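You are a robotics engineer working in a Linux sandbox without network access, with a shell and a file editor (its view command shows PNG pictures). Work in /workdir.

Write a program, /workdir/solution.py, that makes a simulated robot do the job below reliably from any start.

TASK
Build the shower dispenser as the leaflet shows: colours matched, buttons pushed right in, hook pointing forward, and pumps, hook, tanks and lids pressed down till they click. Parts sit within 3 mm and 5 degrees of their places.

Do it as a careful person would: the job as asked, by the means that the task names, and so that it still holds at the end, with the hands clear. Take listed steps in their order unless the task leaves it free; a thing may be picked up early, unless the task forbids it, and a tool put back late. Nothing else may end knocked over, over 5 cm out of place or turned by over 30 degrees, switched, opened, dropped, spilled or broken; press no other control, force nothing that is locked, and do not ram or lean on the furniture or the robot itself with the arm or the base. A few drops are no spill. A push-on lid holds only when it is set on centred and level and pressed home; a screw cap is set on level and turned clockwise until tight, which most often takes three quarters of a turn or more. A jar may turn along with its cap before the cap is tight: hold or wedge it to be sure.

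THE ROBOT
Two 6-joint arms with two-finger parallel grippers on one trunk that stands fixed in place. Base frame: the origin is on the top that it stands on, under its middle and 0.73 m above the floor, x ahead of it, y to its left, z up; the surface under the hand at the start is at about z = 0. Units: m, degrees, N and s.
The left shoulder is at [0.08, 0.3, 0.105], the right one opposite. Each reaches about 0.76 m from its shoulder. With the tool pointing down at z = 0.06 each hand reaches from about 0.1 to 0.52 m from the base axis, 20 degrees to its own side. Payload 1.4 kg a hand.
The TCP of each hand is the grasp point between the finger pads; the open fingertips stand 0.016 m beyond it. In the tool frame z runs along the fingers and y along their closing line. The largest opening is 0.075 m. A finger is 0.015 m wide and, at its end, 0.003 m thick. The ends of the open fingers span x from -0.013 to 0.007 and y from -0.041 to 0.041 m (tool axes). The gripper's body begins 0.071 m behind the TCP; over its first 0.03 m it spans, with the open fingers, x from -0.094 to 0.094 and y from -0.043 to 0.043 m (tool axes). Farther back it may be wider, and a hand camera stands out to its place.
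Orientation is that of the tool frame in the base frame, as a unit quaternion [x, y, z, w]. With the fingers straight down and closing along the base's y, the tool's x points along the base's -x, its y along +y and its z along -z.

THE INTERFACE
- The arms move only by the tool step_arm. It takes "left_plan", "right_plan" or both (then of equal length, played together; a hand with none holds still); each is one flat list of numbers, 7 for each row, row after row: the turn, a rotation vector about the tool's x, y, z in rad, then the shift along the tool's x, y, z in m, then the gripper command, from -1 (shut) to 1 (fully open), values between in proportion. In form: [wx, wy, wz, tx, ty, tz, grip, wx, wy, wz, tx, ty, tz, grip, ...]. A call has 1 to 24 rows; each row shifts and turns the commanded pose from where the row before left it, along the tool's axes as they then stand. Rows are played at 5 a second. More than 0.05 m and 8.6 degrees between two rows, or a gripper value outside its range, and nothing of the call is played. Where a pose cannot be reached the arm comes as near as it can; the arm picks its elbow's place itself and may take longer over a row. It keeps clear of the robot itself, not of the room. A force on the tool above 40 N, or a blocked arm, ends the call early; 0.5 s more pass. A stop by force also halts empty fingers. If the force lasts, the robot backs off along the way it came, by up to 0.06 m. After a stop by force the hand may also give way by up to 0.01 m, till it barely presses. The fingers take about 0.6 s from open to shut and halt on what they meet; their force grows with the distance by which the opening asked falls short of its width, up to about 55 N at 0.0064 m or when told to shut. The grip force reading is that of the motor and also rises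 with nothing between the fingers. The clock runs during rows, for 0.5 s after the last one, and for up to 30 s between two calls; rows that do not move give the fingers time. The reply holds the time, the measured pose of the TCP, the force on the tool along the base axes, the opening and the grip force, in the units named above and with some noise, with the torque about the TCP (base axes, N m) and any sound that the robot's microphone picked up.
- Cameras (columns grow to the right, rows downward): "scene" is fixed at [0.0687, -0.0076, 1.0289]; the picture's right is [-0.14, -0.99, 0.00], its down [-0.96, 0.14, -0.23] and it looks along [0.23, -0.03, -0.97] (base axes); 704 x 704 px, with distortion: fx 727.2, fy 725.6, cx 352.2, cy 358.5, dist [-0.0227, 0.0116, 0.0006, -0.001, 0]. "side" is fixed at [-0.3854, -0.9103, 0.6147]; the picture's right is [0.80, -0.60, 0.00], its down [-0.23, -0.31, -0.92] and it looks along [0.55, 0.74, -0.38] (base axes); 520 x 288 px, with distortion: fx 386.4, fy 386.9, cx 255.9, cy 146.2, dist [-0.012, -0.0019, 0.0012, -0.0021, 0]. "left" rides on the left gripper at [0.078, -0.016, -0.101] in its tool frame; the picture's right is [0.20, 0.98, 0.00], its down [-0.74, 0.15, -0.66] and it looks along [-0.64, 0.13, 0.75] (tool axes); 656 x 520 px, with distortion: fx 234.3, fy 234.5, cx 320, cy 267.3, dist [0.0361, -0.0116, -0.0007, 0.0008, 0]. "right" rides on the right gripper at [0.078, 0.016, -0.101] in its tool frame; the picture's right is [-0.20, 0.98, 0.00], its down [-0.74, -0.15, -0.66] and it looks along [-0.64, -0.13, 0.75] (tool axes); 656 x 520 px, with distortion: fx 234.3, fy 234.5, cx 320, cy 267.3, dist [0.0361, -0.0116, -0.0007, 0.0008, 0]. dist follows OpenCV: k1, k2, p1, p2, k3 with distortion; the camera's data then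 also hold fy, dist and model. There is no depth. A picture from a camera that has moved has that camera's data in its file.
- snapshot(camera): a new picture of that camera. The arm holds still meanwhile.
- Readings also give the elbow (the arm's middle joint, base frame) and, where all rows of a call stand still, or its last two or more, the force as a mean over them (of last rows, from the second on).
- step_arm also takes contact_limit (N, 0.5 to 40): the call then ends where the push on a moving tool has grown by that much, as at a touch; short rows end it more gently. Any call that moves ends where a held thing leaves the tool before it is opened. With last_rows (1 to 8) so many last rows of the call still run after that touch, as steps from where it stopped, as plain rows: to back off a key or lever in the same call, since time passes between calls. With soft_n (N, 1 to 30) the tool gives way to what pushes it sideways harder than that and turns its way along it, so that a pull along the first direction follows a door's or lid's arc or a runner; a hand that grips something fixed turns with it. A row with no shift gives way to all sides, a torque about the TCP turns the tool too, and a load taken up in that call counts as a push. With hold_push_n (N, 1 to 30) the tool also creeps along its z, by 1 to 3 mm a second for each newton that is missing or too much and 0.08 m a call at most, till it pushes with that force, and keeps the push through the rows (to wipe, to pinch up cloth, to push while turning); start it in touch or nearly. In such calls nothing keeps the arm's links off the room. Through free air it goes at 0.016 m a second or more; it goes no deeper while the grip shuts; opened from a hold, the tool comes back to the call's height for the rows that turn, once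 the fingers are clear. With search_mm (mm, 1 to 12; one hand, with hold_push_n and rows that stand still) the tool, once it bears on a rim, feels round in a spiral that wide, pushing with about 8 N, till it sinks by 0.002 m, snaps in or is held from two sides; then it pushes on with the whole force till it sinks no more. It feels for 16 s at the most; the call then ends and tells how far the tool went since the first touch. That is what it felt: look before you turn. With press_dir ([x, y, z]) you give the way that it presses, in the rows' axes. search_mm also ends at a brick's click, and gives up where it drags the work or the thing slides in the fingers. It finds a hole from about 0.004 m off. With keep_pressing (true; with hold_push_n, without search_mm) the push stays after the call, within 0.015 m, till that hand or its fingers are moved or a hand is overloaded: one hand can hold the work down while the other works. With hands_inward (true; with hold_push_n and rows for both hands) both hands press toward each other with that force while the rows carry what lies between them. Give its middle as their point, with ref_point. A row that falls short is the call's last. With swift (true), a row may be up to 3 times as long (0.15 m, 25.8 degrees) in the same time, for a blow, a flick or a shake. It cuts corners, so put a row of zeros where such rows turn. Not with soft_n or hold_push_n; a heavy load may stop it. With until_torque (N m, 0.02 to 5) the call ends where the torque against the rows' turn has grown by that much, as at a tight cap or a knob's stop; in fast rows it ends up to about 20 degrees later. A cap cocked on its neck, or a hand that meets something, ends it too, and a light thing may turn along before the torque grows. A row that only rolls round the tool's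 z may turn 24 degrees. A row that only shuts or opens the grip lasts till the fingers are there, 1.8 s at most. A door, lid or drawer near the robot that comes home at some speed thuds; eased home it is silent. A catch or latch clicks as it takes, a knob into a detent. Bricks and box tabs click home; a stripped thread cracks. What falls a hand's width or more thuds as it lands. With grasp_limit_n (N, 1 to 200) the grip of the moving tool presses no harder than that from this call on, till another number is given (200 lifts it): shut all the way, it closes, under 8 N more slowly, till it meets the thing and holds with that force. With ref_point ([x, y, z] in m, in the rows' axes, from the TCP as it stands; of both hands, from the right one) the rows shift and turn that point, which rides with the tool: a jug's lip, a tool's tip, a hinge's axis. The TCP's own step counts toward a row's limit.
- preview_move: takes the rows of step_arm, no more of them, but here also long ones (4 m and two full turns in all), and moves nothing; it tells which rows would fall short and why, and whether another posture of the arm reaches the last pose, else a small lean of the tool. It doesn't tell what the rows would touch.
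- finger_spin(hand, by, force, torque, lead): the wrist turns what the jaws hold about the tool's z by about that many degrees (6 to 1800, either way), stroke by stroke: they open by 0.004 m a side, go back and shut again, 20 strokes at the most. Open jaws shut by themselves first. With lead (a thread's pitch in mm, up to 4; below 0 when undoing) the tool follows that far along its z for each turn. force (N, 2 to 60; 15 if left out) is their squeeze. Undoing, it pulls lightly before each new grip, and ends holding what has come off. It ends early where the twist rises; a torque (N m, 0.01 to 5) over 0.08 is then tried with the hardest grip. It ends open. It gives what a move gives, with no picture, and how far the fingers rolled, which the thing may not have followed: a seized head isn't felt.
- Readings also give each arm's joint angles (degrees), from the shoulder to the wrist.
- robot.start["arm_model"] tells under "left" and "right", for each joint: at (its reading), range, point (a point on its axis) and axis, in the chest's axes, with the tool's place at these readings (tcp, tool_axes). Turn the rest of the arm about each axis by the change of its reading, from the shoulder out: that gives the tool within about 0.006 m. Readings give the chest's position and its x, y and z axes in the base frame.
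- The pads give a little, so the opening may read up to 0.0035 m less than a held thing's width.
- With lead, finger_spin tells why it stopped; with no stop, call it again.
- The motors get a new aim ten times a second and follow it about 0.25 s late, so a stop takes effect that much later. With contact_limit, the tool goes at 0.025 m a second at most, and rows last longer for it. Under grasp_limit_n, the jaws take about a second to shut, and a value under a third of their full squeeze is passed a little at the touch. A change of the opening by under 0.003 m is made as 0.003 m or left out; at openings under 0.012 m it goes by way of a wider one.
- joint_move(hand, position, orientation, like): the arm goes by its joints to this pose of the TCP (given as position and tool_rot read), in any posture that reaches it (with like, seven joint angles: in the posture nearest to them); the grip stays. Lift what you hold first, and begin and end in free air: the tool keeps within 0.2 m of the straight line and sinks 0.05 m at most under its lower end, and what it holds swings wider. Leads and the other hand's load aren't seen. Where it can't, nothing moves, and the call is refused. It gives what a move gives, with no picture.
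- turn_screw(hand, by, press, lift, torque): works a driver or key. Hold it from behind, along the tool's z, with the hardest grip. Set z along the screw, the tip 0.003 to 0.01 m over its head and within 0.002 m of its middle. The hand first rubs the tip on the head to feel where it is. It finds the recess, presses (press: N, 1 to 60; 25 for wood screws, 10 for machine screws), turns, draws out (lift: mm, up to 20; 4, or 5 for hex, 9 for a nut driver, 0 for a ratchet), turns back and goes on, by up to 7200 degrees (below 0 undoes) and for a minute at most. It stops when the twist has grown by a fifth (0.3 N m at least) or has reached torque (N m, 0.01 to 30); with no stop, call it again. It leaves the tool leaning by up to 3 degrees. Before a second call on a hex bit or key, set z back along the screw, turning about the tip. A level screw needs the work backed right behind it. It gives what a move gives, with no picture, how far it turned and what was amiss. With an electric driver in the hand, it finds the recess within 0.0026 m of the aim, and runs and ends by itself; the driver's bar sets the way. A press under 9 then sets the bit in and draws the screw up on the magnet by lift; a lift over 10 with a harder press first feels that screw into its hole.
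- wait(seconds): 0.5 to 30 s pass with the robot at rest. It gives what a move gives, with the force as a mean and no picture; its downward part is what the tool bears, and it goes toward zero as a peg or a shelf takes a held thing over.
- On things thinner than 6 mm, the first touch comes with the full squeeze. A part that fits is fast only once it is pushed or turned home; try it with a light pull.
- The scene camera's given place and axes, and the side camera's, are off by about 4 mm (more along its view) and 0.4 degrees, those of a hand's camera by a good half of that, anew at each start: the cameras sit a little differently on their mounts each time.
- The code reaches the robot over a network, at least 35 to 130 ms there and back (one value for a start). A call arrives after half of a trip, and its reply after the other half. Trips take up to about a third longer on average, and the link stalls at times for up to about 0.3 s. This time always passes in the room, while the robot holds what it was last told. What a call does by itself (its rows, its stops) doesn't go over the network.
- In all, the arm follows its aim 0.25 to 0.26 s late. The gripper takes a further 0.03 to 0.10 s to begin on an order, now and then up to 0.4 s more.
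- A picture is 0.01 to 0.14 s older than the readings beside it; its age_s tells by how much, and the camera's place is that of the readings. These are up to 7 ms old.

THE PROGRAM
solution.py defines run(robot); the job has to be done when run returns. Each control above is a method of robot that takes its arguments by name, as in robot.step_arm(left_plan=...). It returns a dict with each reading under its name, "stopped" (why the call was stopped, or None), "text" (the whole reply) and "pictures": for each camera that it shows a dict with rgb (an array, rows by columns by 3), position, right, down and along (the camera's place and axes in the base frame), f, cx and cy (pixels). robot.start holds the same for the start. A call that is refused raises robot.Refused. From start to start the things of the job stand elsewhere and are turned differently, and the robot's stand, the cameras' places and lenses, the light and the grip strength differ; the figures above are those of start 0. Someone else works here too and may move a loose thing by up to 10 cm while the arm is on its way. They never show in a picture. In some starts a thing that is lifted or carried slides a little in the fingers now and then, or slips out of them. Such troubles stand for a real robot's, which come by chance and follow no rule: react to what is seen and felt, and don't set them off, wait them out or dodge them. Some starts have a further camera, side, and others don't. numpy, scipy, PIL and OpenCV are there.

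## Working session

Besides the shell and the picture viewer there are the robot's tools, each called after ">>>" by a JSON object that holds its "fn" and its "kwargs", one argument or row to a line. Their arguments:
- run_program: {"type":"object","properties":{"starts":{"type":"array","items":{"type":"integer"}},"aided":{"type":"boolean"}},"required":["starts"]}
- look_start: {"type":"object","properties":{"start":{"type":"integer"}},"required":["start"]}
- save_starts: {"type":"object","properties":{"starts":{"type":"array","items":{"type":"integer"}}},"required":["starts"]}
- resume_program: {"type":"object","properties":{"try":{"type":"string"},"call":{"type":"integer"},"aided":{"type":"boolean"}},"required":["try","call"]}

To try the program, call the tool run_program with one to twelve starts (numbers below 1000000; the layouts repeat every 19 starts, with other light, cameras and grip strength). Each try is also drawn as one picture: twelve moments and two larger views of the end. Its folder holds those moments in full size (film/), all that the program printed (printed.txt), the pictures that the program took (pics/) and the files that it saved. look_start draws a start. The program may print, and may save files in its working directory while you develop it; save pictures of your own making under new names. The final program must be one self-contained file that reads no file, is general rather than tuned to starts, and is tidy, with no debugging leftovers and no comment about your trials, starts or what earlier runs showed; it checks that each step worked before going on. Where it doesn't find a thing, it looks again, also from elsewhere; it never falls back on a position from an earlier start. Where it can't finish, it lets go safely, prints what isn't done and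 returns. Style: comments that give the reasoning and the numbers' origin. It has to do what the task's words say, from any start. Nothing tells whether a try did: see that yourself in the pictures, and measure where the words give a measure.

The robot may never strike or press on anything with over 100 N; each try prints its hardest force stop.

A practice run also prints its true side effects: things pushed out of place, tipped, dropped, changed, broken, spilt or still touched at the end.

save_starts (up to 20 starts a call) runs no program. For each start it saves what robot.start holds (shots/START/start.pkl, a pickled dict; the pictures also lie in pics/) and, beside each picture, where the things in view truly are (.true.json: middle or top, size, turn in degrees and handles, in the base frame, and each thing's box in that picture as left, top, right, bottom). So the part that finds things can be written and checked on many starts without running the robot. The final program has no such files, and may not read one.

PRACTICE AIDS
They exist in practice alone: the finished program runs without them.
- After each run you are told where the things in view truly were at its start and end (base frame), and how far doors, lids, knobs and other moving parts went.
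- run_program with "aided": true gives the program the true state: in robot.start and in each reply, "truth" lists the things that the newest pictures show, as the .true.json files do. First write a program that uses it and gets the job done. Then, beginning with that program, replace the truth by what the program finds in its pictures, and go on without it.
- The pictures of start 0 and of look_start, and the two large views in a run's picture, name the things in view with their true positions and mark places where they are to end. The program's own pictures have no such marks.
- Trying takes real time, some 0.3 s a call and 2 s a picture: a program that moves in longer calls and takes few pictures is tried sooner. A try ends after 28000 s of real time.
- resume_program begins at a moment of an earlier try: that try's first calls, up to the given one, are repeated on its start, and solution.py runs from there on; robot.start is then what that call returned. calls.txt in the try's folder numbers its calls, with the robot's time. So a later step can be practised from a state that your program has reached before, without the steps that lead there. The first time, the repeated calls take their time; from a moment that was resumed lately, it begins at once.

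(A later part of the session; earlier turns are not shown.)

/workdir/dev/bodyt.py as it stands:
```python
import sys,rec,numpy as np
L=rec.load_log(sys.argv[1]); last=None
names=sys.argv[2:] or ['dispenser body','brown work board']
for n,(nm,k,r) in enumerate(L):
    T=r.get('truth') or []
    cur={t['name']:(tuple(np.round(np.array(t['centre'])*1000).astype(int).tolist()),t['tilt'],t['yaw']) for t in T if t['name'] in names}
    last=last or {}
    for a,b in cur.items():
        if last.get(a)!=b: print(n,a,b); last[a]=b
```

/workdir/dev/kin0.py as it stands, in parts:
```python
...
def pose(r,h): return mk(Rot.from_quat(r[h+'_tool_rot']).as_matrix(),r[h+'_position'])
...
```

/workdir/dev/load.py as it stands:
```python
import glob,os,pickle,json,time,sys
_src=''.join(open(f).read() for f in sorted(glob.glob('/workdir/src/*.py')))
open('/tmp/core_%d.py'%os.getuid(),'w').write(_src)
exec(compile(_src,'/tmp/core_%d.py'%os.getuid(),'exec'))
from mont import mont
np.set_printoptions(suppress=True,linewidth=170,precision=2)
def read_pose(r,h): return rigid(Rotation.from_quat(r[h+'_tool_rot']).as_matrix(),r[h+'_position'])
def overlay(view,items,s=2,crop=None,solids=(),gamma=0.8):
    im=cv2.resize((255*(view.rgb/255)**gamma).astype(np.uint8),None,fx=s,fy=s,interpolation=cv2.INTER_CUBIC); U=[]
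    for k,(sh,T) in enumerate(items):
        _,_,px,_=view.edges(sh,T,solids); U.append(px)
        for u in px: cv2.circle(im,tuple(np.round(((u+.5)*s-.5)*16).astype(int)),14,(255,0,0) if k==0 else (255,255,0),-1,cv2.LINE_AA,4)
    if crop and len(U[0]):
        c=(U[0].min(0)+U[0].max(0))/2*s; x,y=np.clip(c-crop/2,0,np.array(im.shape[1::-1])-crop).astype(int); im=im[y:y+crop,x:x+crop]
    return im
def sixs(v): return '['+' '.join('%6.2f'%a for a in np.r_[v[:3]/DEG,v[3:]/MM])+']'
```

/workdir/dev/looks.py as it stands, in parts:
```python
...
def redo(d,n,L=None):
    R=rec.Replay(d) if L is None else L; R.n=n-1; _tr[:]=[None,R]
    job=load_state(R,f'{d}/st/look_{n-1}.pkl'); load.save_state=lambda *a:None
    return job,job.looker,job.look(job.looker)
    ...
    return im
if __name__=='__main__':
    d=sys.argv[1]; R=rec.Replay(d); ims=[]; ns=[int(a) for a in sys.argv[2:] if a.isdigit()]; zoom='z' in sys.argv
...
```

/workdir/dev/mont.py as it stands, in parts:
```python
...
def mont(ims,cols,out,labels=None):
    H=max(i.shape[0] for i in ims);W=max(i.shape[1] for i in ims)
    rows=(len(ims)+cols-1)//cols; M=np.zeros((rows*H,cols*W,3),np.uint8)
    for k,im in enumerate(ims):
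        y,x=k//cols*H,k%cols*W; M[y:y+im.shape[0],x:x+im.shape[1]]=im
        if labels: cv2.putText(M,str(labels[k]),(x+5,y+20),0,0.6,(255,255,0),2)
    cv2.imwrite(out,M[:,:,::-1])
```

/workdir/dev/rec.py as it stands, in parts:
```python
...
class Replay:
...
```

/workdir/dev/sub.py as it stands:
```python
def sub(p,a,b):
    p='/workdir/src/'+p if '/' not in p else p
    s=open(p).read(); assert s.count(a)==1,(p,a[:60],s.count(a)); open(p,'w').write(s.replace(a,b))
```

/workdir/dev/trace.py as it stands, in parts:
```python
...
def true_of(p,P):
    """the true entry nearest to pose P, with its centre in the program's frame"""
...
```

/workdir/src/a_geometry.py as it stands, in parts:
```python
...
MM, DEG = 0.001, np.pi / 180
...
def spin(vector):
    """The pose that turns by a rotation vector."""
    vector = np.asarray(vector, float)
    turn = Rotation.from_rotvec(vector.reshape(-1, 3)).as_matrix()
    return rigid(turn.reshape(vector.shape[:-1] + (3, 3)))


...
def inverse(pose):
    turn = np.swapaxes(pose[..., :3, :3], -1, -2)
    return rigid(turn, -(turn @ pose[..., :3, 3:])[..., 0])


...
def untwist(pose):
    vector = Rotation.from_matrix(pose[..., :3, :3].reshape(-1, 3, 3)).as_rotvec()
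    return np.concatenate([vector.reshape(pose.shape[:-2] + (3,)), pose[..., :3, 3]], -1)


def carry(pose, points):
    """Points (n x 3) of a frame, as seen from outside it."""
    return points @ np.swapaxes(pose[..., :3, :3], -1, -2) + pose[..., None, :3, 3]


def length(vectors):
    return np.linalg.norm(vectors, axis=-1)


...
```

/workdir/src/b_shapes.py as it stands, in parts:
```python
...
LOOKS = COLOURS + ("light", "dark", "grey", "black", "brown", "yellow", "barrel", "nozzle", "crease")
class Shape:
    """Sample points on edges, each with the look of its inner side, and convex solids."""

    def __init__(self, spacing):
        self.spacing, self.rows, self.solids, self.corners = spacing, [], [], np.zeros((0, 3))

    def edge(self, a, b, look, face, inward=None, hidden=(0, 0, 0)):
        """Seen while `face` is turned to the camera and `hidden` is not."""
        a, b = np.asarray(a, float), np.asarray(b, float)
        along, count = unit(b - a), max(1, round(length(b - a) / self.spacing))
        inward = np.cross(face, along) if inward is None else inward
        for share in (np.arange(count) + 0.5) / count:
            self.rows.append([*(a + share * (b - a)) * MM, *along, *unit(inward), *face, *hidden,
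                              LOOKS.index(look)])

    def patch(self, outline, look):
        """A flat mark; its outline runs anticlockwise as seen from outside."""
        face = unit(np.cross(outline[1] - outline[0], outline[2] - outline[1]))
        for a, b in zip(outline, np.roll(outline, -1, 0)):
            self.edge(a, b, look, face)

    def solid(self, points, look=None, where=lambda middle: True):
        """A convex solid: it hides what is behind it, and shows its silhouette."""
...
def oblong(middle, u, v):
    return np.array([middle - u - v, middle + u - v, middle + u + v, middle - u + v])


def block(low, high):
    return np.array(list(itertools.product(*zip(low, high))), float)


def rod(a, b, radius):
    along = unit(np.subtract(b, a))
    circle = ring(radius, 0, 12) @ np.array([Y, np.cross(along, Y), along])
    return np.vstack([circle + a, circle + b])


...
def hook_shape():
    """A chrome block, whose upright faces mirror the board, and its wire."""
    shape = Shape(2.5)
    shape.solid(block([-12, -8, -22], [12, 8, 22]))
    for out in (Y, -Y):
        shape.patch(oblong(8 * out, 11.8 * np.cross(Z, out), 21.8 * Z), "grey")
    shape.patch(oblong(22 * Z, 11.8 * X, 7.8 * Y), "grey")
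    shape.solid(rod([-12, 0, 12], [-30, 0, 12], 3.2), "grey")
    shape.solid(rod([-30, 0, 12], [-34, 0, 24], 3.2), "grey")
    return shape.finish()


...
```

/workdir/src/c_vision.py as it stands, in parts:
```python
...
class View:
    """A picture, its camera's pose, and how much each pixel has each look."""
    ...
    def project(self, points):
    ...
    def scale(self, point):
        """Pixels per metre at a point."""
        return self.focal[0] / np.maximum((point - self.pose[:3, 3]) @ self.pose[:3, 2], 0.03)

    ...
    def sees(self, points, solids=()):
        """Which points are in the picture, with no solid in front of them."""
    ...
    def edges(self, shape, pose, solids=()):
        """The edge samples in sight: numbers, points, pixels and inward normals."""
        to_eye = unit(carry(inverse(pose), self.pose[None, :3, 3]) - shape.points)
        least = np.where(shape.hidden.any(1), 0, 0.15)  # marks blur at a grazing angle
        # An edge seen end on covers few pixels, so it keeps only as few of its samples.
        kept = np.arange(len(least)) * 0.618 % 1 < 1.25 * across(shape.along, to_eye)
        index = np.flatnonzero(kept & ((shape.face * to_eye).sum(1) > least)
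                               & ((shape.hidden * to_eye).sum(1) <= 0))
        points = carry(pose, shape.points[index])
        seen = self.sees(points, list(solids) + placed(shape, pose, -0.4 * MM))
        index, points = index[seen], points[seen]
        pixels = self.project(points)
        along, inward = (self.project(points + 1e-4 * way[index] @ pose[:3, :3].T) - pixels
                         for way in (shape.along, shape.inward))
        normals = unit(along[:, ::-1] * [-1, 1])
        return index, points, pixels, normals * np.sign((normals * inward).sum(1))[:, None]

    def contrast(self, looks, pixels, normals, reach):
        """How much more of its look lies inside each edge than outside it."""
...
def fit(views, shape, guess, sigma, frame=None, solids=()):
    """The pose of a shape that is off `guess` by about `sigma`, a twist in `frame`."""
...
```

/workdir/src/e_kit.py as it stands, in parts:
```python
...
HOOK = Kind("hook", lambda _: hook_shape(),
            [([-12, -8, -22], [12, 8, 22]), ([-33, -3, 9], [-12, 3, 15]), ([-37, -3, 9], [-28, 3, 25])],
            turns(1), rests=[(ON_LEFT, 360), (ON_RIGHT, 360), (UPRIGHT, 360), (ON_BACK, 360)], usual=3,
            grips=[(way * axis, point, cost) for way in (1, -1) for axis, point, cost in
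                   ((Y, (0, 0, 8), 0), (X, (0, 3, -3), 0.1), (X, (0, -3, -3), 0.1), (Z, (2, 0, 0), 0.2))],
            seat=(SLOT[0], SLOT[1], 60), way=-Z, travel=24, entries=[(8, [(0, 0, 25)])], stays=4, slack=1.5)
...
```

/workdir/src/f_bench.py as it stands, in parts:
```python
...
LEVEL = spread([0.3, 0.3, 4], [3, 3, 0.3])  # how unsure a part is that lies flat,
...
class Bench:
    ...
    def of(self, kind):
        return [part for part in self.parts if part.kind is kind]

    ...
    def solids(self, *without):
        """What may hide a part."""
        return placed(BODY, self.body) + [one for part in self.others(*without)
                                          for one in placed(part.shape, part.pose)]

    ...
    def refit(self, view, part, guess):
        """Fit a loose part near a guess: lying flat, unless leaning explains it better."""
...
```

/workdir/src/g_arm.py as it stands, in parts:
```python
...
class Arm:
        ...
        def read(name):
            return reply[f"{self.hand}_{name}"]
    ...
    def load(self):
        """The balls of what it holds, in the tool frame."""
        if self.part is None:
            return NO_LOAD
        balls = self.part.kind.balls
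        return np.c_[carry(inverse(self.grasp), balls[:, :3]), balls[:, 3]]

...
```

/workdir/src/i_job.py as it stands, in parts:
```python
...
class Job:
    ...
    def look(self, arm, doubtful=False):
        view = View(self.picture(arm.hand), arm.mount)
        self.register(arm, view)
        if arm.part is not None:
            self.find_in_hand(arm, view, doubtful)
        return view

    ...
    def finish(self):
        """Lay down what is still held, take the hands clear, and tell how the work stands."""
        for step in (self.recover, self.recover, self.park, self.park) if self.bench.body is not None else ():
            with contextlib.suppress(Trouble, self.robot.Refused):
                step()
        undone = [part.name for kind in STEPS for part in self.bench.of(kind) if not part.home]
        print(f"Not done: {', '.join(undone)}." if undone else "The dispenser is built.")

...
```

```bash
cd /workdir/dev; python3 bodyt.py ../runs/018_start35 "green tank lid"; python3 bodyt.py ../runs/018_start41 "green tank lid"; for s in 35 38 47 41; do echo == $s; grep -v "TEXT head" ../runs/018_start$s/trace.txt | grep -A1 -E "SHOT|look_at|skip" | grep -v "^--" | sed -E 's/ +/ /g' | cut -c1-110 | tail -32; done; ls -la ../runs/018_start35
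```

```text
0 green tank lid ((322, -450, 21), 0, -90.0)
57 green tank lid ((345, -389, 21), 0, -96.0)
0 green tank lid ((335, -153, 21), 0, -134.0)
44 green tank lid ((316, -105, 21), 0, -134.0)
== 35
 38 112.5 look_at [65. -0. 25.]
 41 124.7 reg right True 0.79/542 x2 [ 0.14 -0.43 0.33 -1.14 -0.05 -1.24] 0.1s
 41 124.7 look_at [ 65. 150. 25.]
 43 128.1 reg right True 0.92/161 x2 [ 0.14 0.43 0.02 1.26 -1.25 1.20] 0.1s
 43 128.1 look_at [ 65. -300. 25.]
 45 134.3 reg right True 0.72/30 x2 [-0.79 0.14 0.07 1.06 3.99 -1.03] 0.1s
 45 134.3 look_at [ 65. -150. 25.]
 47 138.4 reg right True 0.91/213 x2 [-0.05 -0.36 0.04 -1.33 -0.09 -0.71] 0.1s
 48 142.5 SHOT lean 40
 49 142.5 reg right True 0.89/69 x2 [-0.26 0.25 -0.21 2.07 1.13 0.95] 0.1s
 50 148.1 SHOT lean 10
 51 148.1 reg right True 0.71/154 x2 [ 0.20 -0.54 0.24 -1.69 -2.23 -1.57] 0.1s
 53 155.9 SHOT lean 10
 54 155.9 reg right True 0.95/116 x2 [ 0.52 -0.06 0.04 0.04 -2.44 1.33] 0.1s
 55 160.6 SHOT lean 30
 56 160.6 reg right True 0.92/125 x2 [-0.37 -0.57 -0.24 -2.37 0.31 -1.41] 0.1s
 57 163.6 SHOT lean 10
 58 163.6 reg right True 0.92/86 x2 [ 0.31 0.41 0.01 2.66 -1.32 0.85] 0.1s
 59 168.2 SHOT lean 20
 60 168.2 reg right True 0.74/349 x2 [-0.06 -0.06 0.31 0.43 -0.44 -0.40] 0.1s
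 60 168.2 look_at [ -50. -190. 20.]
 62 171.9 reg right True 0.79/376 x2 [-0.08 -0.16 -0.25 -0.22 0.14 0.09] 0.1s
 62 171.9 look_at [ -50. -190. 20.]
 65 179.0 reg right True 0.80/165 x2 [ 0.58 0.56 0.17 1.16 -1.98 0.15] 0.1s
 65 179.0 look_at [ -50. -190. 20.]
 68 190.0 reg right True 0.73/377 x2 [-0.36 0.75 -0.23 3.26 0.60 1.08] 0.1s
== 38
 39 126.1 SHOT lean 50
 40 126.1 reg left True 0.83/129 x2 [-0.68 0.37 1.08 4.76 2.81 3.31] 0.1s
 41 131.7 SHOT lean 10
 42 131.7 reg left True 0.87/115 x2 [-0.51 0.12 -0.32 -0.47 0.71 -1.17] 0.1s
 43 137.0 SHOT lean 10
 44 137.0 reg left True 0.84/401 x2 [ 0.17 0.09 0.19 0.19 -0.54 -0.21] 0.2s
 45 139.5 SHOT lean 30
 46 139.5 reg left True 0.85/325 x2 [-0.15 0.21 0.23 1.70 0.59 1.12] 0.1s
 47 144.8 SHOT lean 20
 48 144.8 reg left True 0.94/98 x2 [-0.25 0.05 -0.13 0.26 0.71 -1.69] 0.1s
 49 150.1 SHOT lean 20
 50 150.1 reg left True 0.83/365 x2 [ 0.21 0.16 0.10 0.82 -0.99 0.29] 0.1s
 55 170.2 SHOT lean 50
 56 170.2 reg right True 0.89/103 x2 [ 0.48 -0.14 -0.96 2.14 -3.00 2.24] 0.1s
 57 175.9 SHOT lean 0
 58 175.9 reg right True 0.70/134 x2 [ 0.23 -0.37 0.35 -1.01 -0.91 -1.52] 0.1s
 59 180.3 SHOT lean 10
 60 180.3 reg right True 0.85/283 x2 [-0.42 -0.19 -0.07 -0.10 1.03 -1.05] 0.1s
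 61 183.1 SHOT lean 20
 62 183.1 reg right True 0.84/298 x2 [ 0.44 0.29 -0.40 2.35 -1.51 1.24] 0.1s
 63 187.8 SHOT lean 20
 64 187.8 reg right True 0.80/226 x2 [ 0.09 0.01 0.04 0.17 -0.71 -0.40] 0.1s
 65 192.5 SHOT lean 30
 66 192.5 reg right True 0.89/261 x2 [-0.07 0.11 -0.19 1.05 0.20 0.10] 0.1s
 66 192.5 look_at [ -71. -150. 20.]
 68 195.8 reg right True 0.75/304 x2 [ 0.18 -0.13 0.26 -0.72 -0.86 -0.38] 0.1s
 68 195.8 look_at [ -71. -150. 20.]
 71 202.8 reg right True 0.90/200 x2 [-0.98 0.60 -0.56 3.74 2.58 -0.16] 0.1s
 71 202.8 look_at [ -71. -150. 20.]
 75 215.4 reg right True 0.77/580 x2 [-0.45 1.21 -0.22 1.79 1.26 1.20] 0.2s
== 47
 50 156.6 look_at [-80. 0. 25.]
 52 161.2 reg left True 0.70/548 x2 [-1.07 0.40 0.76 1.77 2.39 3.34] 0.1s
 53 165.7 SHOT lean 20
 54 165.7 reg left True 0.94/91 x2 [-0.24 0.40 -0.37 3.19 2.64 0.12] 0.1s
 55 170.3 SHOT lean 0
 56 170.3 reg left True 0.81/328 x2 [ 0.21 -0.01 -0.17 -0.51 -1.02 0.18] 0.1s
 57 174.7 SHOT lean 0
 58 174.7 reg left True 0.87/102 x2 [ 0.21 0.17 0.03 0.24 -0.79 1.53] 0.1s
 59 179.2 SHOT lean 20
 60 179.2 reg left True 0.81/338 x2 [ 0.16 0.13 0.25 0.49 -0.16 -0.66] 0.1s
 61 181.2 SHOT lean 10
 62 181.2 reg left True 0.83/333 x2 [-0.10 -0.26 -0.16 -1.04 0.63 -0.64] 0.1s
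 63 185.6 SHOT lean 10
 64 185.6 reg left True 0.93/88 x2 [-0.06 0.16 -0.16 0.53 -0.00 0.44] 0.1s
 69 206.5 SHOT lean 30
 70 206.5 reg right True 0.76/159 x2 [ 0.10 0.52 -0.39 2.13 -1.37 2.31] 0.1s
 71 211.3 SHOT lean 10
 72 211.3 reg right True 0.95/273 x2 [ 0.17 -0.09 0.45 0.49 -0.09 0.25] 0.1s
 74 219.2 SHOT lean 10
 75 219.2 reg right True 0.84/288 x2 [-0.16 -0.27 -0.22 -0.20 0.49 -1.73] 0.1s
 76 223.6 SHOT lean 0
 77 223.6 reg right True 0.83/130 x2 [-0.15 0.15 0.16 0.48 0.33 0.74] 0.1s
 78 228.2 SHOT lean 20
 79 228.2 reg right True 0.95/251 x2 [ 0.10 0.10 -0.06 0.70 -0.50 0.03] 0.1s
 81 236.1 SHOT lean 20
 82 236.1 reg right True 0.82/242 x2 [ 0.19 0.21 -0.13 1.14 -0.48 -0.13] 0.1s
 82 236.1 look_at [ -88. -145. 20.]
 84 239.8 reg right True 0.79/450 x2 [ 0.28 -0.15 -0.03 0.04 -0.72 -0.50] 0.1s
 84 239.8 look_at [ -88. -145. 20.]
 86 244.8 reg right True 0.89/280 x2 [-1.04 -0.31 -0.83 0.01 4.00 -0.77] 0.1s
 86 244.8 look_at [ -88. -145. 20.]
 89 255.1 reg right True 0.87/91 x2 [-0.77 0.23 0.09 2.01 4.29 2.12] 0.1s
== 41
 39 131.2 look_at [ 65. 150. 25.]
 42 139.8 reg left True 0.83/103 x2 [ 0.88 -0.82 0.28 -2.02 -4.21 -3.61] 0.1s
 44 150.7 SHOT lean 30
 45 150.7 reg left True 0.78/122 x2 [ 2.00 0.61 0.93 -2.19 -5.30 11.24] 0.1s
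 47 159.5 SHOT lean 30
 48 159.5 reg left True 0.76/416 x2 [ 0.48 -0.13 0.23 0.75 -0.43 -1.86] 0.1s
 49 164.3 SHOT lean 20
 50 164.3 reg left True 0.88/40 x2 [-0.09 0.09 0.05 0.47 1.26 -1.15] 0.1s
 51 169.0 SHOT lean 10
 52 169.0 reg left True 0.86/59 x2 [ 0.12 -0.03 -0.34 -0.37 -0.40 1.28] 0.1s
 53 171.1 SHOT lean 20
 54 171.1 reg left True 0.89/69 x2 [ 0.20 -0.05 0.14 -0.44 -0.38 1.00] 0.1s
 56 179.1 SHOT lean 20
 57 179.1 reg left True 0.78/404 x2 [ 0.56 -0.35 0.02 -0.73 -1.29 -2.31] 0.1s
 62 199.9 SHOT lean 50
 63 199.9 reg right True 0.81/156 x2 [ 0.10 -0.04 -0.26 0.22 -0.42 0.22] 0.1s
 65 206.6 SHOT lean 10
 66 206.6 reg right True 0.69/27 x2 [-0.37 0.10 0.22 -0.04 1.82 -1.26] 0.0s
 68 214.5 SHOT lean 10
 69 214.5 reg right True 0.82/25 x2 [-0.16 -0.26 0.31 -0.14 0.02 0.43] 0.1s
 70 219.0 SHOT lean 0
 71 219.0 reg right True 0.79/269 x2 [ 0.16 -0.13 -0.10 0.36 -0.23 -0.65] 0.1s
 72 223.8 SHOT lean 20
 73 223.8 reg right True 0.88/49 x2 [ 0.06 -0.19 0.12 -0.06 -0.62 -0.05] 0.1s
 74 228.7 SHOT lean 30
 75 228.7 reg right True 0.75/356 x2 [ 0.07 0.38 -0.50 2.48 -0.00 0.18] 0.1s
 75 228.7 look_at [ -83. -211. 20.]
 77 231.2 reg right True 0.73/492 x2 [ 0.03 -0.23 0.26 -1.07 -0.16 -0.26] 0.1s
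 77 231.2 look_at [ -83. -211. 20.]
 80 238.8 reg right True 0.73/279 x2 [-0.53 0.10 -0.59 1.60 0.85 0.18] 0.1s
 80 238.8 look_at [ -83. -211. 20.]
 84 252.1 reg right True 0.67/490 x2 [-0.14 0.45 0.03 0.45 1.80 0.47] 0.1s
total 16316
drwxr-xr-x  5 agent agent     4096 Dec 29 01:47 .
drwxr-xr-x 47 agent agent     4096 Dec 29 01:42 ..
-rw-r--r--  1 agent agent     1356 Jan  1  1970 calls.txt
drwxr-xr-x  2 agent agent     4096 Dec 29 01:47 film
-rw-r--r--  1 agent agent  1266105 Jan  1  1970 film.png
-rw-r--r--  1 agent agent 15294402 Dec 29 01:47 log.pkl
drwxr-xr-x  2 agent agent     4096 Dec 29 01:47 pics
-rw-r--r--  1 agent agent        0 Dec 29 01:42 printed.txt
-rw-r--r--  1 agent agent   112518 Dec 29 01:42 solution.py
drwxr-xr-x  2 agent agent     4096 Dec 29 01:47 st
-rw-r--r--  1 agent agent     2589 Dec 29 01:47 trace.txt
```

```bash
cd /workdir/dev; cat > t50.py <<'E'
"""collect hook views: /workdir/dev/hookv.pkl = list of (run,n,picture,pose,solids,state)"""
from looks import *
import glob
out=[]
for d in sys.argv[1:]:
    R=rec.Replay(d); ns=sorted(int(f.split('_')[-1][:-4])+1 for f in glob.glob(d+'/st/look_*'))
    load.T=lambda *a:None
    for n in ns:
        job,arm,v=redo(d,n,R); b=job.bench; hook=b.of(HOOK)[0]
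        if hook.pose is None: continue
        if length(hook.pose[:3,3]-v.pose[:3,3])>0.3 or v.sees(carry(hook.pose,hook.shape.points),b.solids(hook)).mean()<0.6: continue
        f=b.refit(v,hook,hook.pose)
        out.append(dict(run=d[-2:],n=n,pic=R.L[n][2]['pictures'][arm.hand],pose=v.pose,vs=v.solids,solids=b.solids(hook),hook=hook.pose,body=b.body,score=f.score,fit=f.pose,truth=load.true_of(hook,hook.pose)))
        print(d[-2:],n,'%.2f/%d'%(f.score,f.count),sixs(untwist(inverse(hook.pose)@f.pose)),out[-1]['truth'])
pickle.dump(out,open('hookv.pkl','wb'))
ims=[]
for o in out:
    rgb=cv2.imdecode(o['pic']['rgb'],1); v=View(dict(o['pic'],rgb=rgb),o['pose']); c=v.project(o['hook'][None,:3,3])[0]; r=0.05*v.scale(o['hook'][:3,3])
    M=np.array([[110/r,0,110-c[0]*110/r],[0,110/r,110-c[1]*110/r]]); ims.append(cv2.warpAffine((255*(rgb/255)**0.8).astype(np.uint8),M,(220,220),flags=cv2.INTER_CUBIC))
mont(ims,8,'../v/a.png',['%s/%d %.2f'%(o['run'],o['n'],o['score']) for o in out])
E
python3 t50.py ../runs/018_start35 ../runs/018_start38 ../runs/018_start47 ../runs/018_start41 | cut -c1-75
```

```text
35 49 0.47/102 [-0.10  0.18  0.07 -0.67 -0.13  0.02] true [ -62. -197.   20
35 51 0.64/89 [ 0.05  0.30  0.04 -0.52  0.12 -0.30] true [ -62. -197.   20.
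35 54 0.80/76 [ 0.08  0.34  0.16 -0.42 -0.13 -0.64] true [ -62. -197.   20.
35 56 0.60/82 [ 0.03  0.44 -0.06 -0.68  0.15 -0.74] true [ -62. -197.   20.
35 58 0.49/108 [ 0.13  0.39 -0.07 -0.54  0.01 -0.52] true [ -62. -197.   20
35 60 0.56/91 [ 0.00  0.78  0.04 -0.19  0.21 -0.43] true [ -62. -197.   20.
35 62 0.53/113 [ 0.04  1.00 -0.11 -0.65 -0.02 -0.35] true [ -62. -197.   20
35 65 0.51/108 [ 0.10  1.00 -0.09 -0.48  0.02 -0.42] true [ -62. -197.   20
35 68 0.65/91 [ 0.03  0.42 -0.01 -0.96  0.04 -0.37] true [ -62. -197.   20.
38 40 0.38/103 [-0.18 -1.48  0.30  0.06 -0.01  0.30] true [ -76. -161.   20
38 42 0.70/75 [-0.06 -0.03  0.03  0.37  0.01  0.36] true [ -76. -161.   20.
38 44 0.52/112 [-0.04 -0.67  0.05  0.19  0.15  0.04] true [ -76. -161.   20
38 46 0.44/109 [-0.11 -1.46  0.17  0.28  0.09  0.02] true [ -76. -161.   20
38 48 0.78/72 [ 0.10  0.23  0.09  0.24  0.05  0.14] true [ -76. -161.   20.
38 50 0.47/113 [-0.10 -0.81  0.09  0.27  0.18 -0.04] true [ -76. -161.   20
38 56 0.43/97 [-0.17 -0.71  0.17  0.53  0.00  0.18] true [ -76. -161.   20.
38 58 0.76/91 [-0.07  0.26  0.13 -0.15  0.23 -0.24] true [ -76. -161.   20.
38 60 0.59/105 [ 0.03 -0.50 -0.04 -0.05  0.21  0.06] true [ -76. -161.   20
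38 62 0.53/107 [-0.03 -1.01  0.03  0.23  0.20  0.07] true [ -76. -161.   20
38 64 0.72/91 [ 0.02  0.00  0.14  0.43  0.29 -0.10] true [ -76. -161.   20.
38 66 0.47/105 [-0.01 -0.89  0.08  0.36  0.15 -0.02] true [ -76. -161.   20
38 68 0.46/116 [ 0.01 -0.53  0.15  0.13  0.09 -0.14] true [ -76. -161.   20
38 71 0.69/86 [-0.07  0.67  0.05 -0.15 -0.02  0.14] true [ -76. -161.   20.
38 75 0.74/89 [-0.02 -0.95  0.07 -0.06  0.02 -0.21] true [ -76. -161.   20.
47 54 0.66/84 [ 0.12  0.64  0.05 -0.31 -0.02 -0.35] true [ -78. -153.   20.
47 56 0.82/68 [ 0.06  0.50 -0.02  0.13  0.07 -0.19] true [ -78. -153.   20.
47 58 0.72/68 [-0.08  0.21  0.01  0.11 -0.01 -0.25] true [ -78. -153.   20.
47 60 0.83/74 [ 0.11  0.51  0.13  0.12 -0.02 -0.23] true [ -78. -153.   20.
47 62 0.78/75 [ 0.08  0.23  0.09  0.04  0.02 -0.26] true [ -78. -153.   20.
47 64 0.66/85 [-0.02  0.14  0.02 -0.14 -0.03 -0.34] true [ -78. -153.   20.
47 70 0.52/105 [ 0.11  0.32  0.07  0.00 -0.01 -0.55] true [ -78. -153.   20
47 72 0.67/87 [ 0.02  0.59  0.06 -0.43  0.16  0.19] true [ -78. -153.   20.
47 75 0.67/77 [ 0.02  0.53 -0.01  0.08  0.11 -0.11] true [ -78. -153.   20.
47 77 0.59/107 [ 0.18  0.49 -0.00 -0.42  0.15 -0.00] true [ -78. -153.   20
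47 79 0.69/91 [ 0.09  0.25  0.05 -0.42  0.26 -0.15] true [ -78. -153.   20.
47 82 0.81/74 [ 0.11  0.55 -0.01  0.02  0.06 -0.29] true [ -78. -153.   20.
47 84 0.56/107 [ 0.13  0.32  0.01 -0.36  0.07 -0.19] true [ -78. -153.   20
47 86 0.46/114 [ 0.01  0.89 -0.03 -0.36  0.01  0.18] true [ -78. -153.   20
47 89 0.43/115 [ 0.02  0.87 -0.06 -0.71  0.03 -0.53] true [ -78. -153.   20
41 45 0.52/84 [-0.05 -0.27 -0.02 -0.26  0.16  0.34] true [ -83. -198.   20.
41 48 0.53/79 [ 0.04 -0.16  0.08 -0.19  0.07  0.56] true [ -83. -198.   20.
41 50 0.66/86 [-0.09 -0.41  0.05  0.13  0.27  0.47] true [ -83. -198.   20.
41 52 0.52/110 [-0.05 -1.06  0.02 -0.49  0.17  0.29] true [ -83. -198.   20
41 54 0.59/88 [-0.03 -0.42 -0.03 -0.40  0.21  0.41] true [ -83. -198.   20.
41 57 0.43/83 [ 0.03  0.23  0.05 -0.41  0.04  0.61] true [ -83. -198.   20.
41 63 0.56/73 [ 0.15  0.41  0.23 -0.64  0.03  0.94] true [ -83. -198.   20.
41 66 0.66/86 [-0.02 -0.86 -0.03  0.02  0.09  0.03] true [ -83. -198.   20.
41 69 0.75/77 [ 0.01 -0.13 -0.02  1.10 -0.01  0.26] true [ -83. -198.   20.
41 71 0.67/86 [-0.06  0.03  0.02 -0.23  0.15  0.46] true [ -83. -198.   20.
41 73 0.46/74 [ 0.04 -0.21  0.14 -1.09  0.01  0.69] true [ -83. -198.   20.
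41 75 0.57/83 [ 0.06 -0.19  0.18 -0.78  0.04  0.63] true [ -83. -198.   20.
41 77 0.52/85 [ 0.03  0.36  0.03 -0.33  0.07  0.57] true [ -83. -198.   20.
41 80 0.61/79 [ 0.03 -0.06  0.13  0.06 -0.01  0.10] true [ -83. -198.   20.
41 84 0.73/84 [ 0.06 -0.20  0.03 -0.40 -0.01  0.86] true [ -83. -198.   20.
```

View /workdir/v/a.png

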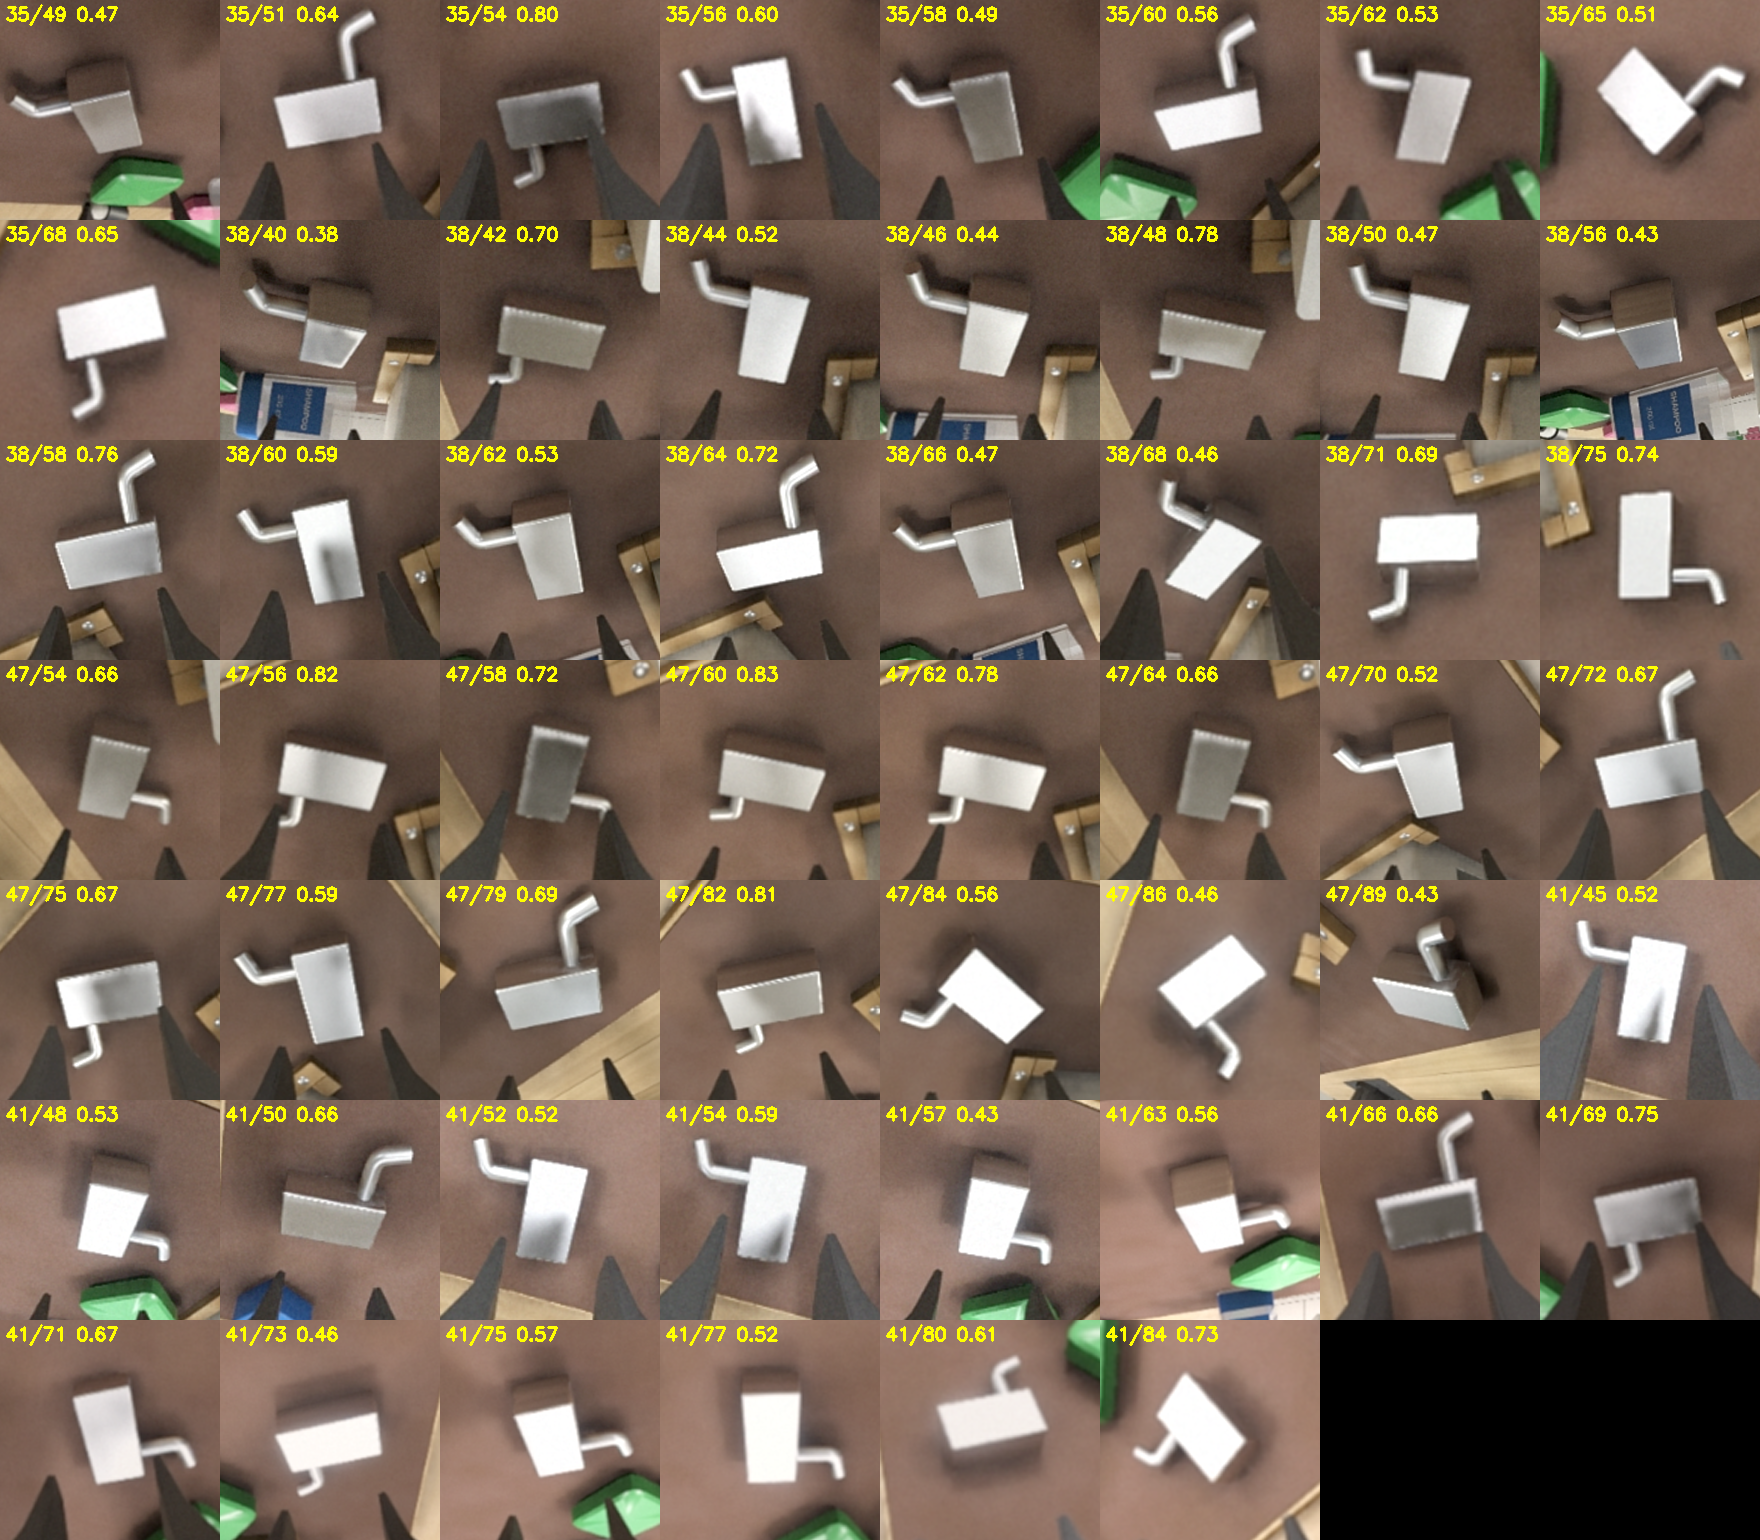

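```bash
cd /workdir/dev; python3 - <<'E'
from sub import sub
sub('b_shapes.py','''    """Sample points on edges, each with the look of its inner side, and convex solids."""

    def __init__(self, spacing):
        self.spacing, self.rows, self.solids, self.corners = spacing, [], [], np.zeros((0, 3))
''','''    """Sample points on edges, each with the look of its inner side, and convex solids."""

    def __init__(self, spacing, chrome=False):
        self.spacing, self.chrome = spacing, chrome
        self.rows, self.solids, self.corners = [], [], np.zeros((0, 3))
''')
sub('b_shapes.py','''    """A chrome block, whose upright faces mirror the board, and its wire."""
    shape = Shape(2.5)
    shape.solid(block([-12, -8, -22], [12, 8, 22]))
    for out in (Y, -Y):
        shape.patch(oblong(8 * out, 11.8 * np.cross(Z, out), 21.8 * Z), "grey")
    shape.patch(oblong(22 * Z, 11.8 * X, 7.8 * Y), "grey")
''','''    """A block and its wire."""
    shape, half = Shape(2.5, chrome=True), np.array([12, 8, 22])
    shape.solid(block(-half, half))
    for out in (X, Y, Z, -X, -Y, -Z):
        side = np.roll(out, 1)
        shape.patch(oblong(out * half, side * (half - 0.2), np.cross(out, side) * (half - 0.2)), "grey")
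''')
sub('c_vision.py','''        index = np.flatnonzero(kept & ((shape.face * to_eye).sum(1) > least)
                               & ((shape.hidden * to_eye).sum(1) <= 0))
''','''        facing = (shape.face * to_eye).sum(1)
        if shape.chrome:  # a face that mirrors the board cannot be told from it
            kept &= shape.hidden.any(1) | ((2 * facing[:, None] * shape.face - to_eye) @ pose[2, :3] > 0)
        index = np.flatnonzero(kept & (facing > least) & ((shape.hidden * to_eye).sum(1) <= 0))
''')
E
cat > t51.py <<'E'
from load import *
import load
D=pickle.load(open('hookv.pkl','rb'))
def view(o):
    if 'v' not in o: o['v']=View(dict(o['pic'],rgb=cv2.imdecode(o['pic']['rgb'],1)),o['pose'],o['vs'])
    return o['v']
def crop(o,sh,P,S=440):
    v=view(o); c=v.project(carry(o['hook'],np.array([[-0.012,0,0]])))[0]; k=S/2/(0.04*v.scale(o['hook'][:3,3]))
    M=np.array([[k,0,S/2-c[0]*k],[0,k,S/2-c[1]*k]]); im=cv2.warpAffine((255*(v.rgb/255)**0.8).astype(np.uint8),M,(S,S),flags=cv2.INTER_CUBIC)
    for u in v.edges(sh,P,o['solids'])[2]: cv2.circle(im,tuple(np.round((M@[*u,1])*16).astype(int)),24,(255,0,0),-1,cv2.LINE_AA,4)
    return im
if __name__=='__main__':
    sh=hook_shape(); ims=[]; S=[]
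    for o in D:
        f=fit([view(o)],sh,o['fit'],LEVEL,solids=o['solids']); o['f']=f
        alt=[fit([view(o)],sh,f.pose@t,LEVEL,solids=o['solids']).score for t in spin(np.pi*np.eye(3))]
        S.append((f.score,max(alt))); del o['v']
    S=np.array(S); print(np.sort(S[:,0])); print(np.sort(S[:,0]-S[:,1]))
    sel=[D[k] for k in (1,3,9,16,17,19,23,26,29,37,38,51)]
    mont([crop(o,sh,o['f'].pose) for o in sel],4,'../v/a.png',['%s/%d %.2f'%(o['run'],o['n'],o['f'].score) for o in sel])
E
python3 t51.py
```

```text
[0.45 0.47 0.52 0.52 0.53 0.55 0.56 0.56 0.57 0.58 0.58 0.58 0.59 0.59 0.61 0.61 0.61 0.63 0.64 0.64 0.65 0.65 0.66 0.66 0.66 0.66 0.67 0.67 0.67 0.67 0.68 0.68 0.68
 0.68 0.69 0.69 0.69 0.7  0.7  0.71 0.71 0.71 0.74 0.74 0.74 0.75 0.77 0.78 0.79 0.79 0.8  0.81 0.82 0.84]
[-0.09 -0.08 -0.07 -0.05 -0.02 -0.01  0.04  0.05  0.06  0.06  0.06  0.07  0.08  0.08  0.08  0.09  0.09  0.09  0.09  0.1   0.1   0.11  0.11  0.11  0.12  0.12  0.12  0.12
  0.13  0.13  0.13  0.13  0.13  0.14  0.14  0.14  0.15  0.15  0.15  0.16  0.16  0.17  0.17  0.17  0.17  0.18  0.18  0.18  0.18  0.19  0.2   0.21  0.22  0.23]
```

View /workdir/v/a.png

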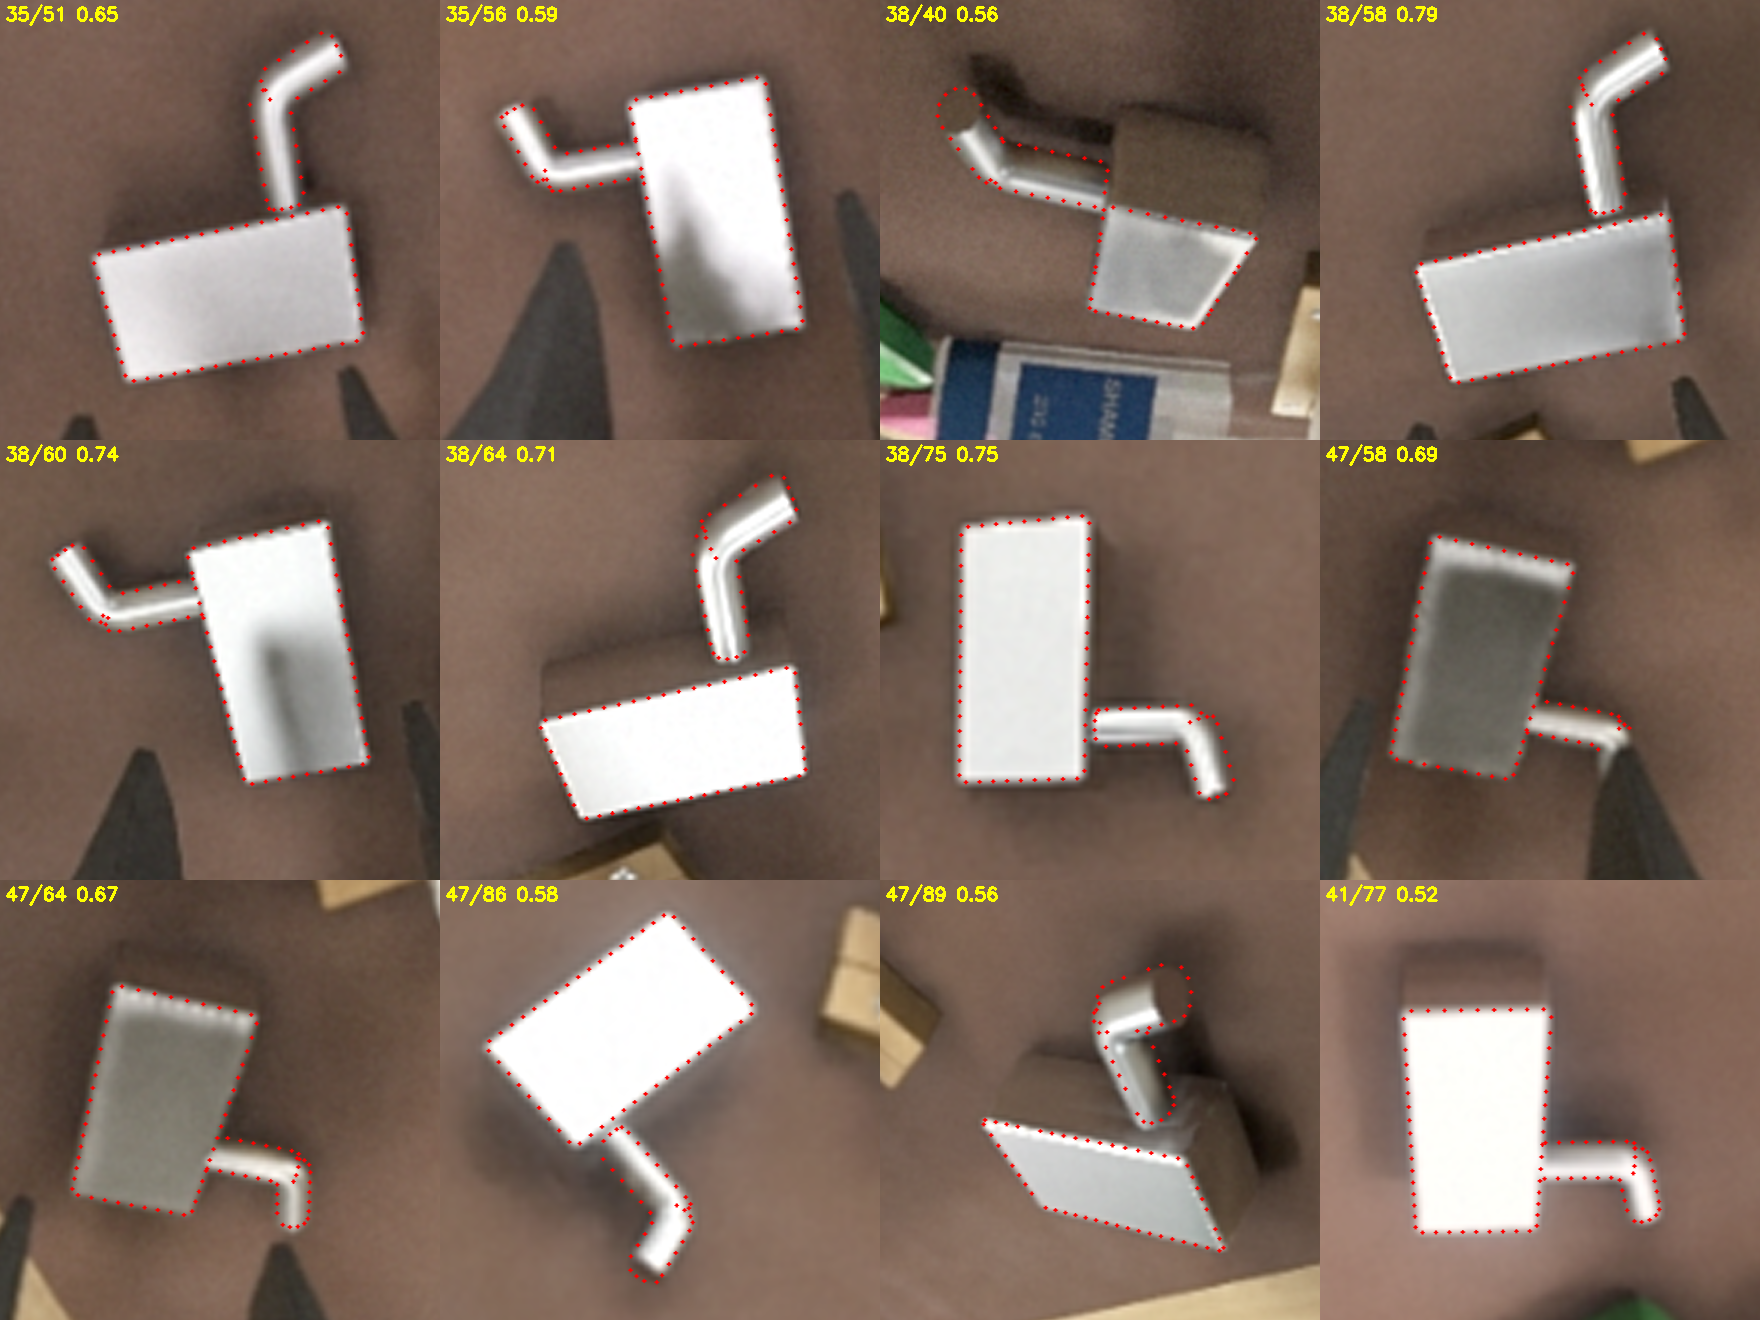

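```bash
cd /workdir/dev; cat > t52.py <<'E'
from t51 import *
def mk(r,r2):
    shape, half = Shape(2.5, chrome=True), np.array([12, 8, 22])
    shape.solid(block(-half, half))
    for out in (X, Y, Z, -X, -Y, -Z):
        side = np.roll(out, 1)
        shape.patch(oblong(out * half, side * (half - 0.2), np.cross(out, side) * (half - 0.2)), "grey")
    shape.spacing=r2
    for a,b in (([-12,0,12],[-30,0,12]),([-30,0,12],[-34,0,24])):
        shape.solid(rod(a,b,r),"grey",where=lambda m:length(m-np.add(a,b)/2)<r+.1)
    return shape.finish()
R={}
for o in D:
    for key in ((3.2,2.5),(2.7,2.5),(2.4,2.5),(2.1,2.5),(1.8,2.5)):
        sh=R.setdefault(key,[mk(*key)])[0]
        f=fit([view(o)],sh,o['fit'],LEVEL,solids=o['solids'])
        alt=[fit([view(o)],sh,f.pose@t,LEVEL,solids=o['solids']) for t in spin(np.pi*np.eye(3))]
        R[key].append((f.score,f.merit-max(a.merit for a in alt)))
    del o['v']
for k,v in R.items():
    v=np.array(v[1:]); print(k,np.percentile(v[:,0],[0,10,50]),np.sort(v[:,1])[:10],np.median(v[:,1]))
E
python3 t52.py
```

```text
(3.2, 2.5) [0.44 0.59 0.72] [-0.41 -0.29 -0.2   0.53  2.41  3.97  4.4   4.79  5.2   5.49] 6.985197748279104
(2.7, 2.5) [0.42 0.61 0.73] [-1.66  0.53  1.95  2.35  2.42  2.76  3.95  4.56  4.68  4.72] 8.767387569697487
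(2.4, 2.5) [0.42 0.61 0.73] [-3.14  1.5   1.74  1.78  2.42  2.63  2.97  3.4   3.92  3.97] 8.120193928941111
(2.1, 2.5) [0.4  0.59 0.7 ] [-2.09 -1.13  0.62  0.67  0.9   1.26  1.5   3.27  3.95  4.12] 6.908917065687616
(1.8, 2.5) [0.38 0.58 0.69] [-1.09 -0.59 -0.41  1.37  1.71  1.87  2.29  2.32  2.81  2.99] 5.810981074494377
```

```bash
cd /workdir/dev; cat > t53.py <<'E'
from t51 import *
exec(open('t52.py').read().split('R={}')[0])
sh=mk(2.6,2.5); R={}
for o in D:
    v=view(o); f=fit([v],sh,o['fit'],LEVEL,solids=o['solids'])
    for r in (1.5,2,2.5,3):
      for lk in ('own','light'):
        def ev(P):
            i,pt,px,n=v.edges(sh,P,o['solids']); w=sh.hidden[i].any(1)
            return v.contrast(sh.look[i][w]*0+(LOOKS.index('light') if lk=='light' else LOOKS.index('grey')),px[w],n[w],r*MM*v.scale(P[:3,3])).sum()
        R.setdefault((r,lk),[]).append((ev(f.pose),max(ev(f.pose@t) for t in spin(np.pi*np.eye(3)))))
    if f.score<0.55: print(o['run'],o['n'],f.score)
    del o['v']
for k,v in R.items():
    v=np.array(v); print(k,np.sort(v[:,0])[:6],np.sort(v[:,1])[-4:],np.sort(v[:,0]-v[:,1])[:6])
E
python3 t53.py
```

```text
41 48 0.5363560343863261
41 57 0.4070394497523615
41 73 0.4187681826721497
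(1.5, 'own') [3.16 5.8  7.6  7.69 8.11 8.19] [0.51 0.54 0.74 1.41] [1.74 5.7  7.44 7.55 8.05 8.29]
(1.5, 'light') [10.07 12.   12.   13.87 13.96 14.  ] [2.4  2.5  2.8  5.53] [ 7.28  8.43 11.46 11.64 12.12 13.33]
(2, 'own') [ 6.17  7.04  8.15  9.86 10.15 10.43] [0.42 0.51 0.77 2.41] [ 3.75  7.    8.07  9.79 10.09 10.38]
(2, 'light') [11.95 12.   12.   14.   14.69 15.  ] [2.79 2.93 3.46 6.54] [ 8.49  9.04 11.49 11.76 11.84 13.52]
(2.5, 'own') [ 7.67  7.81 10.16 10.23 10.65 11.06] [0.68 0.71 0.83 2.48] [ 5.33  7.58 10.05 10.17 10.61 10.96]
(2.5, 'light') [12.   12.   12.76 14.   14.74 14.74] [3.07 3.12 3.67 7.  ] [ 9.09 10.27 11.2  11.62 11.68 13.15]
(3, 'own') [ 7.38  8.37 10.06 10.68 10.93 11.14] [0.7  0.7  1.18 1.67] [ 6.71  7.3   9.91 10.56 10.77 11.1 ]
(3, 'light') [11.95 12.   13.22 14.   14.11 14.26] [3.   3.07 3.84 7.58] [ 9.43 10.27 10.85 11.26 11.4  11.79]
```

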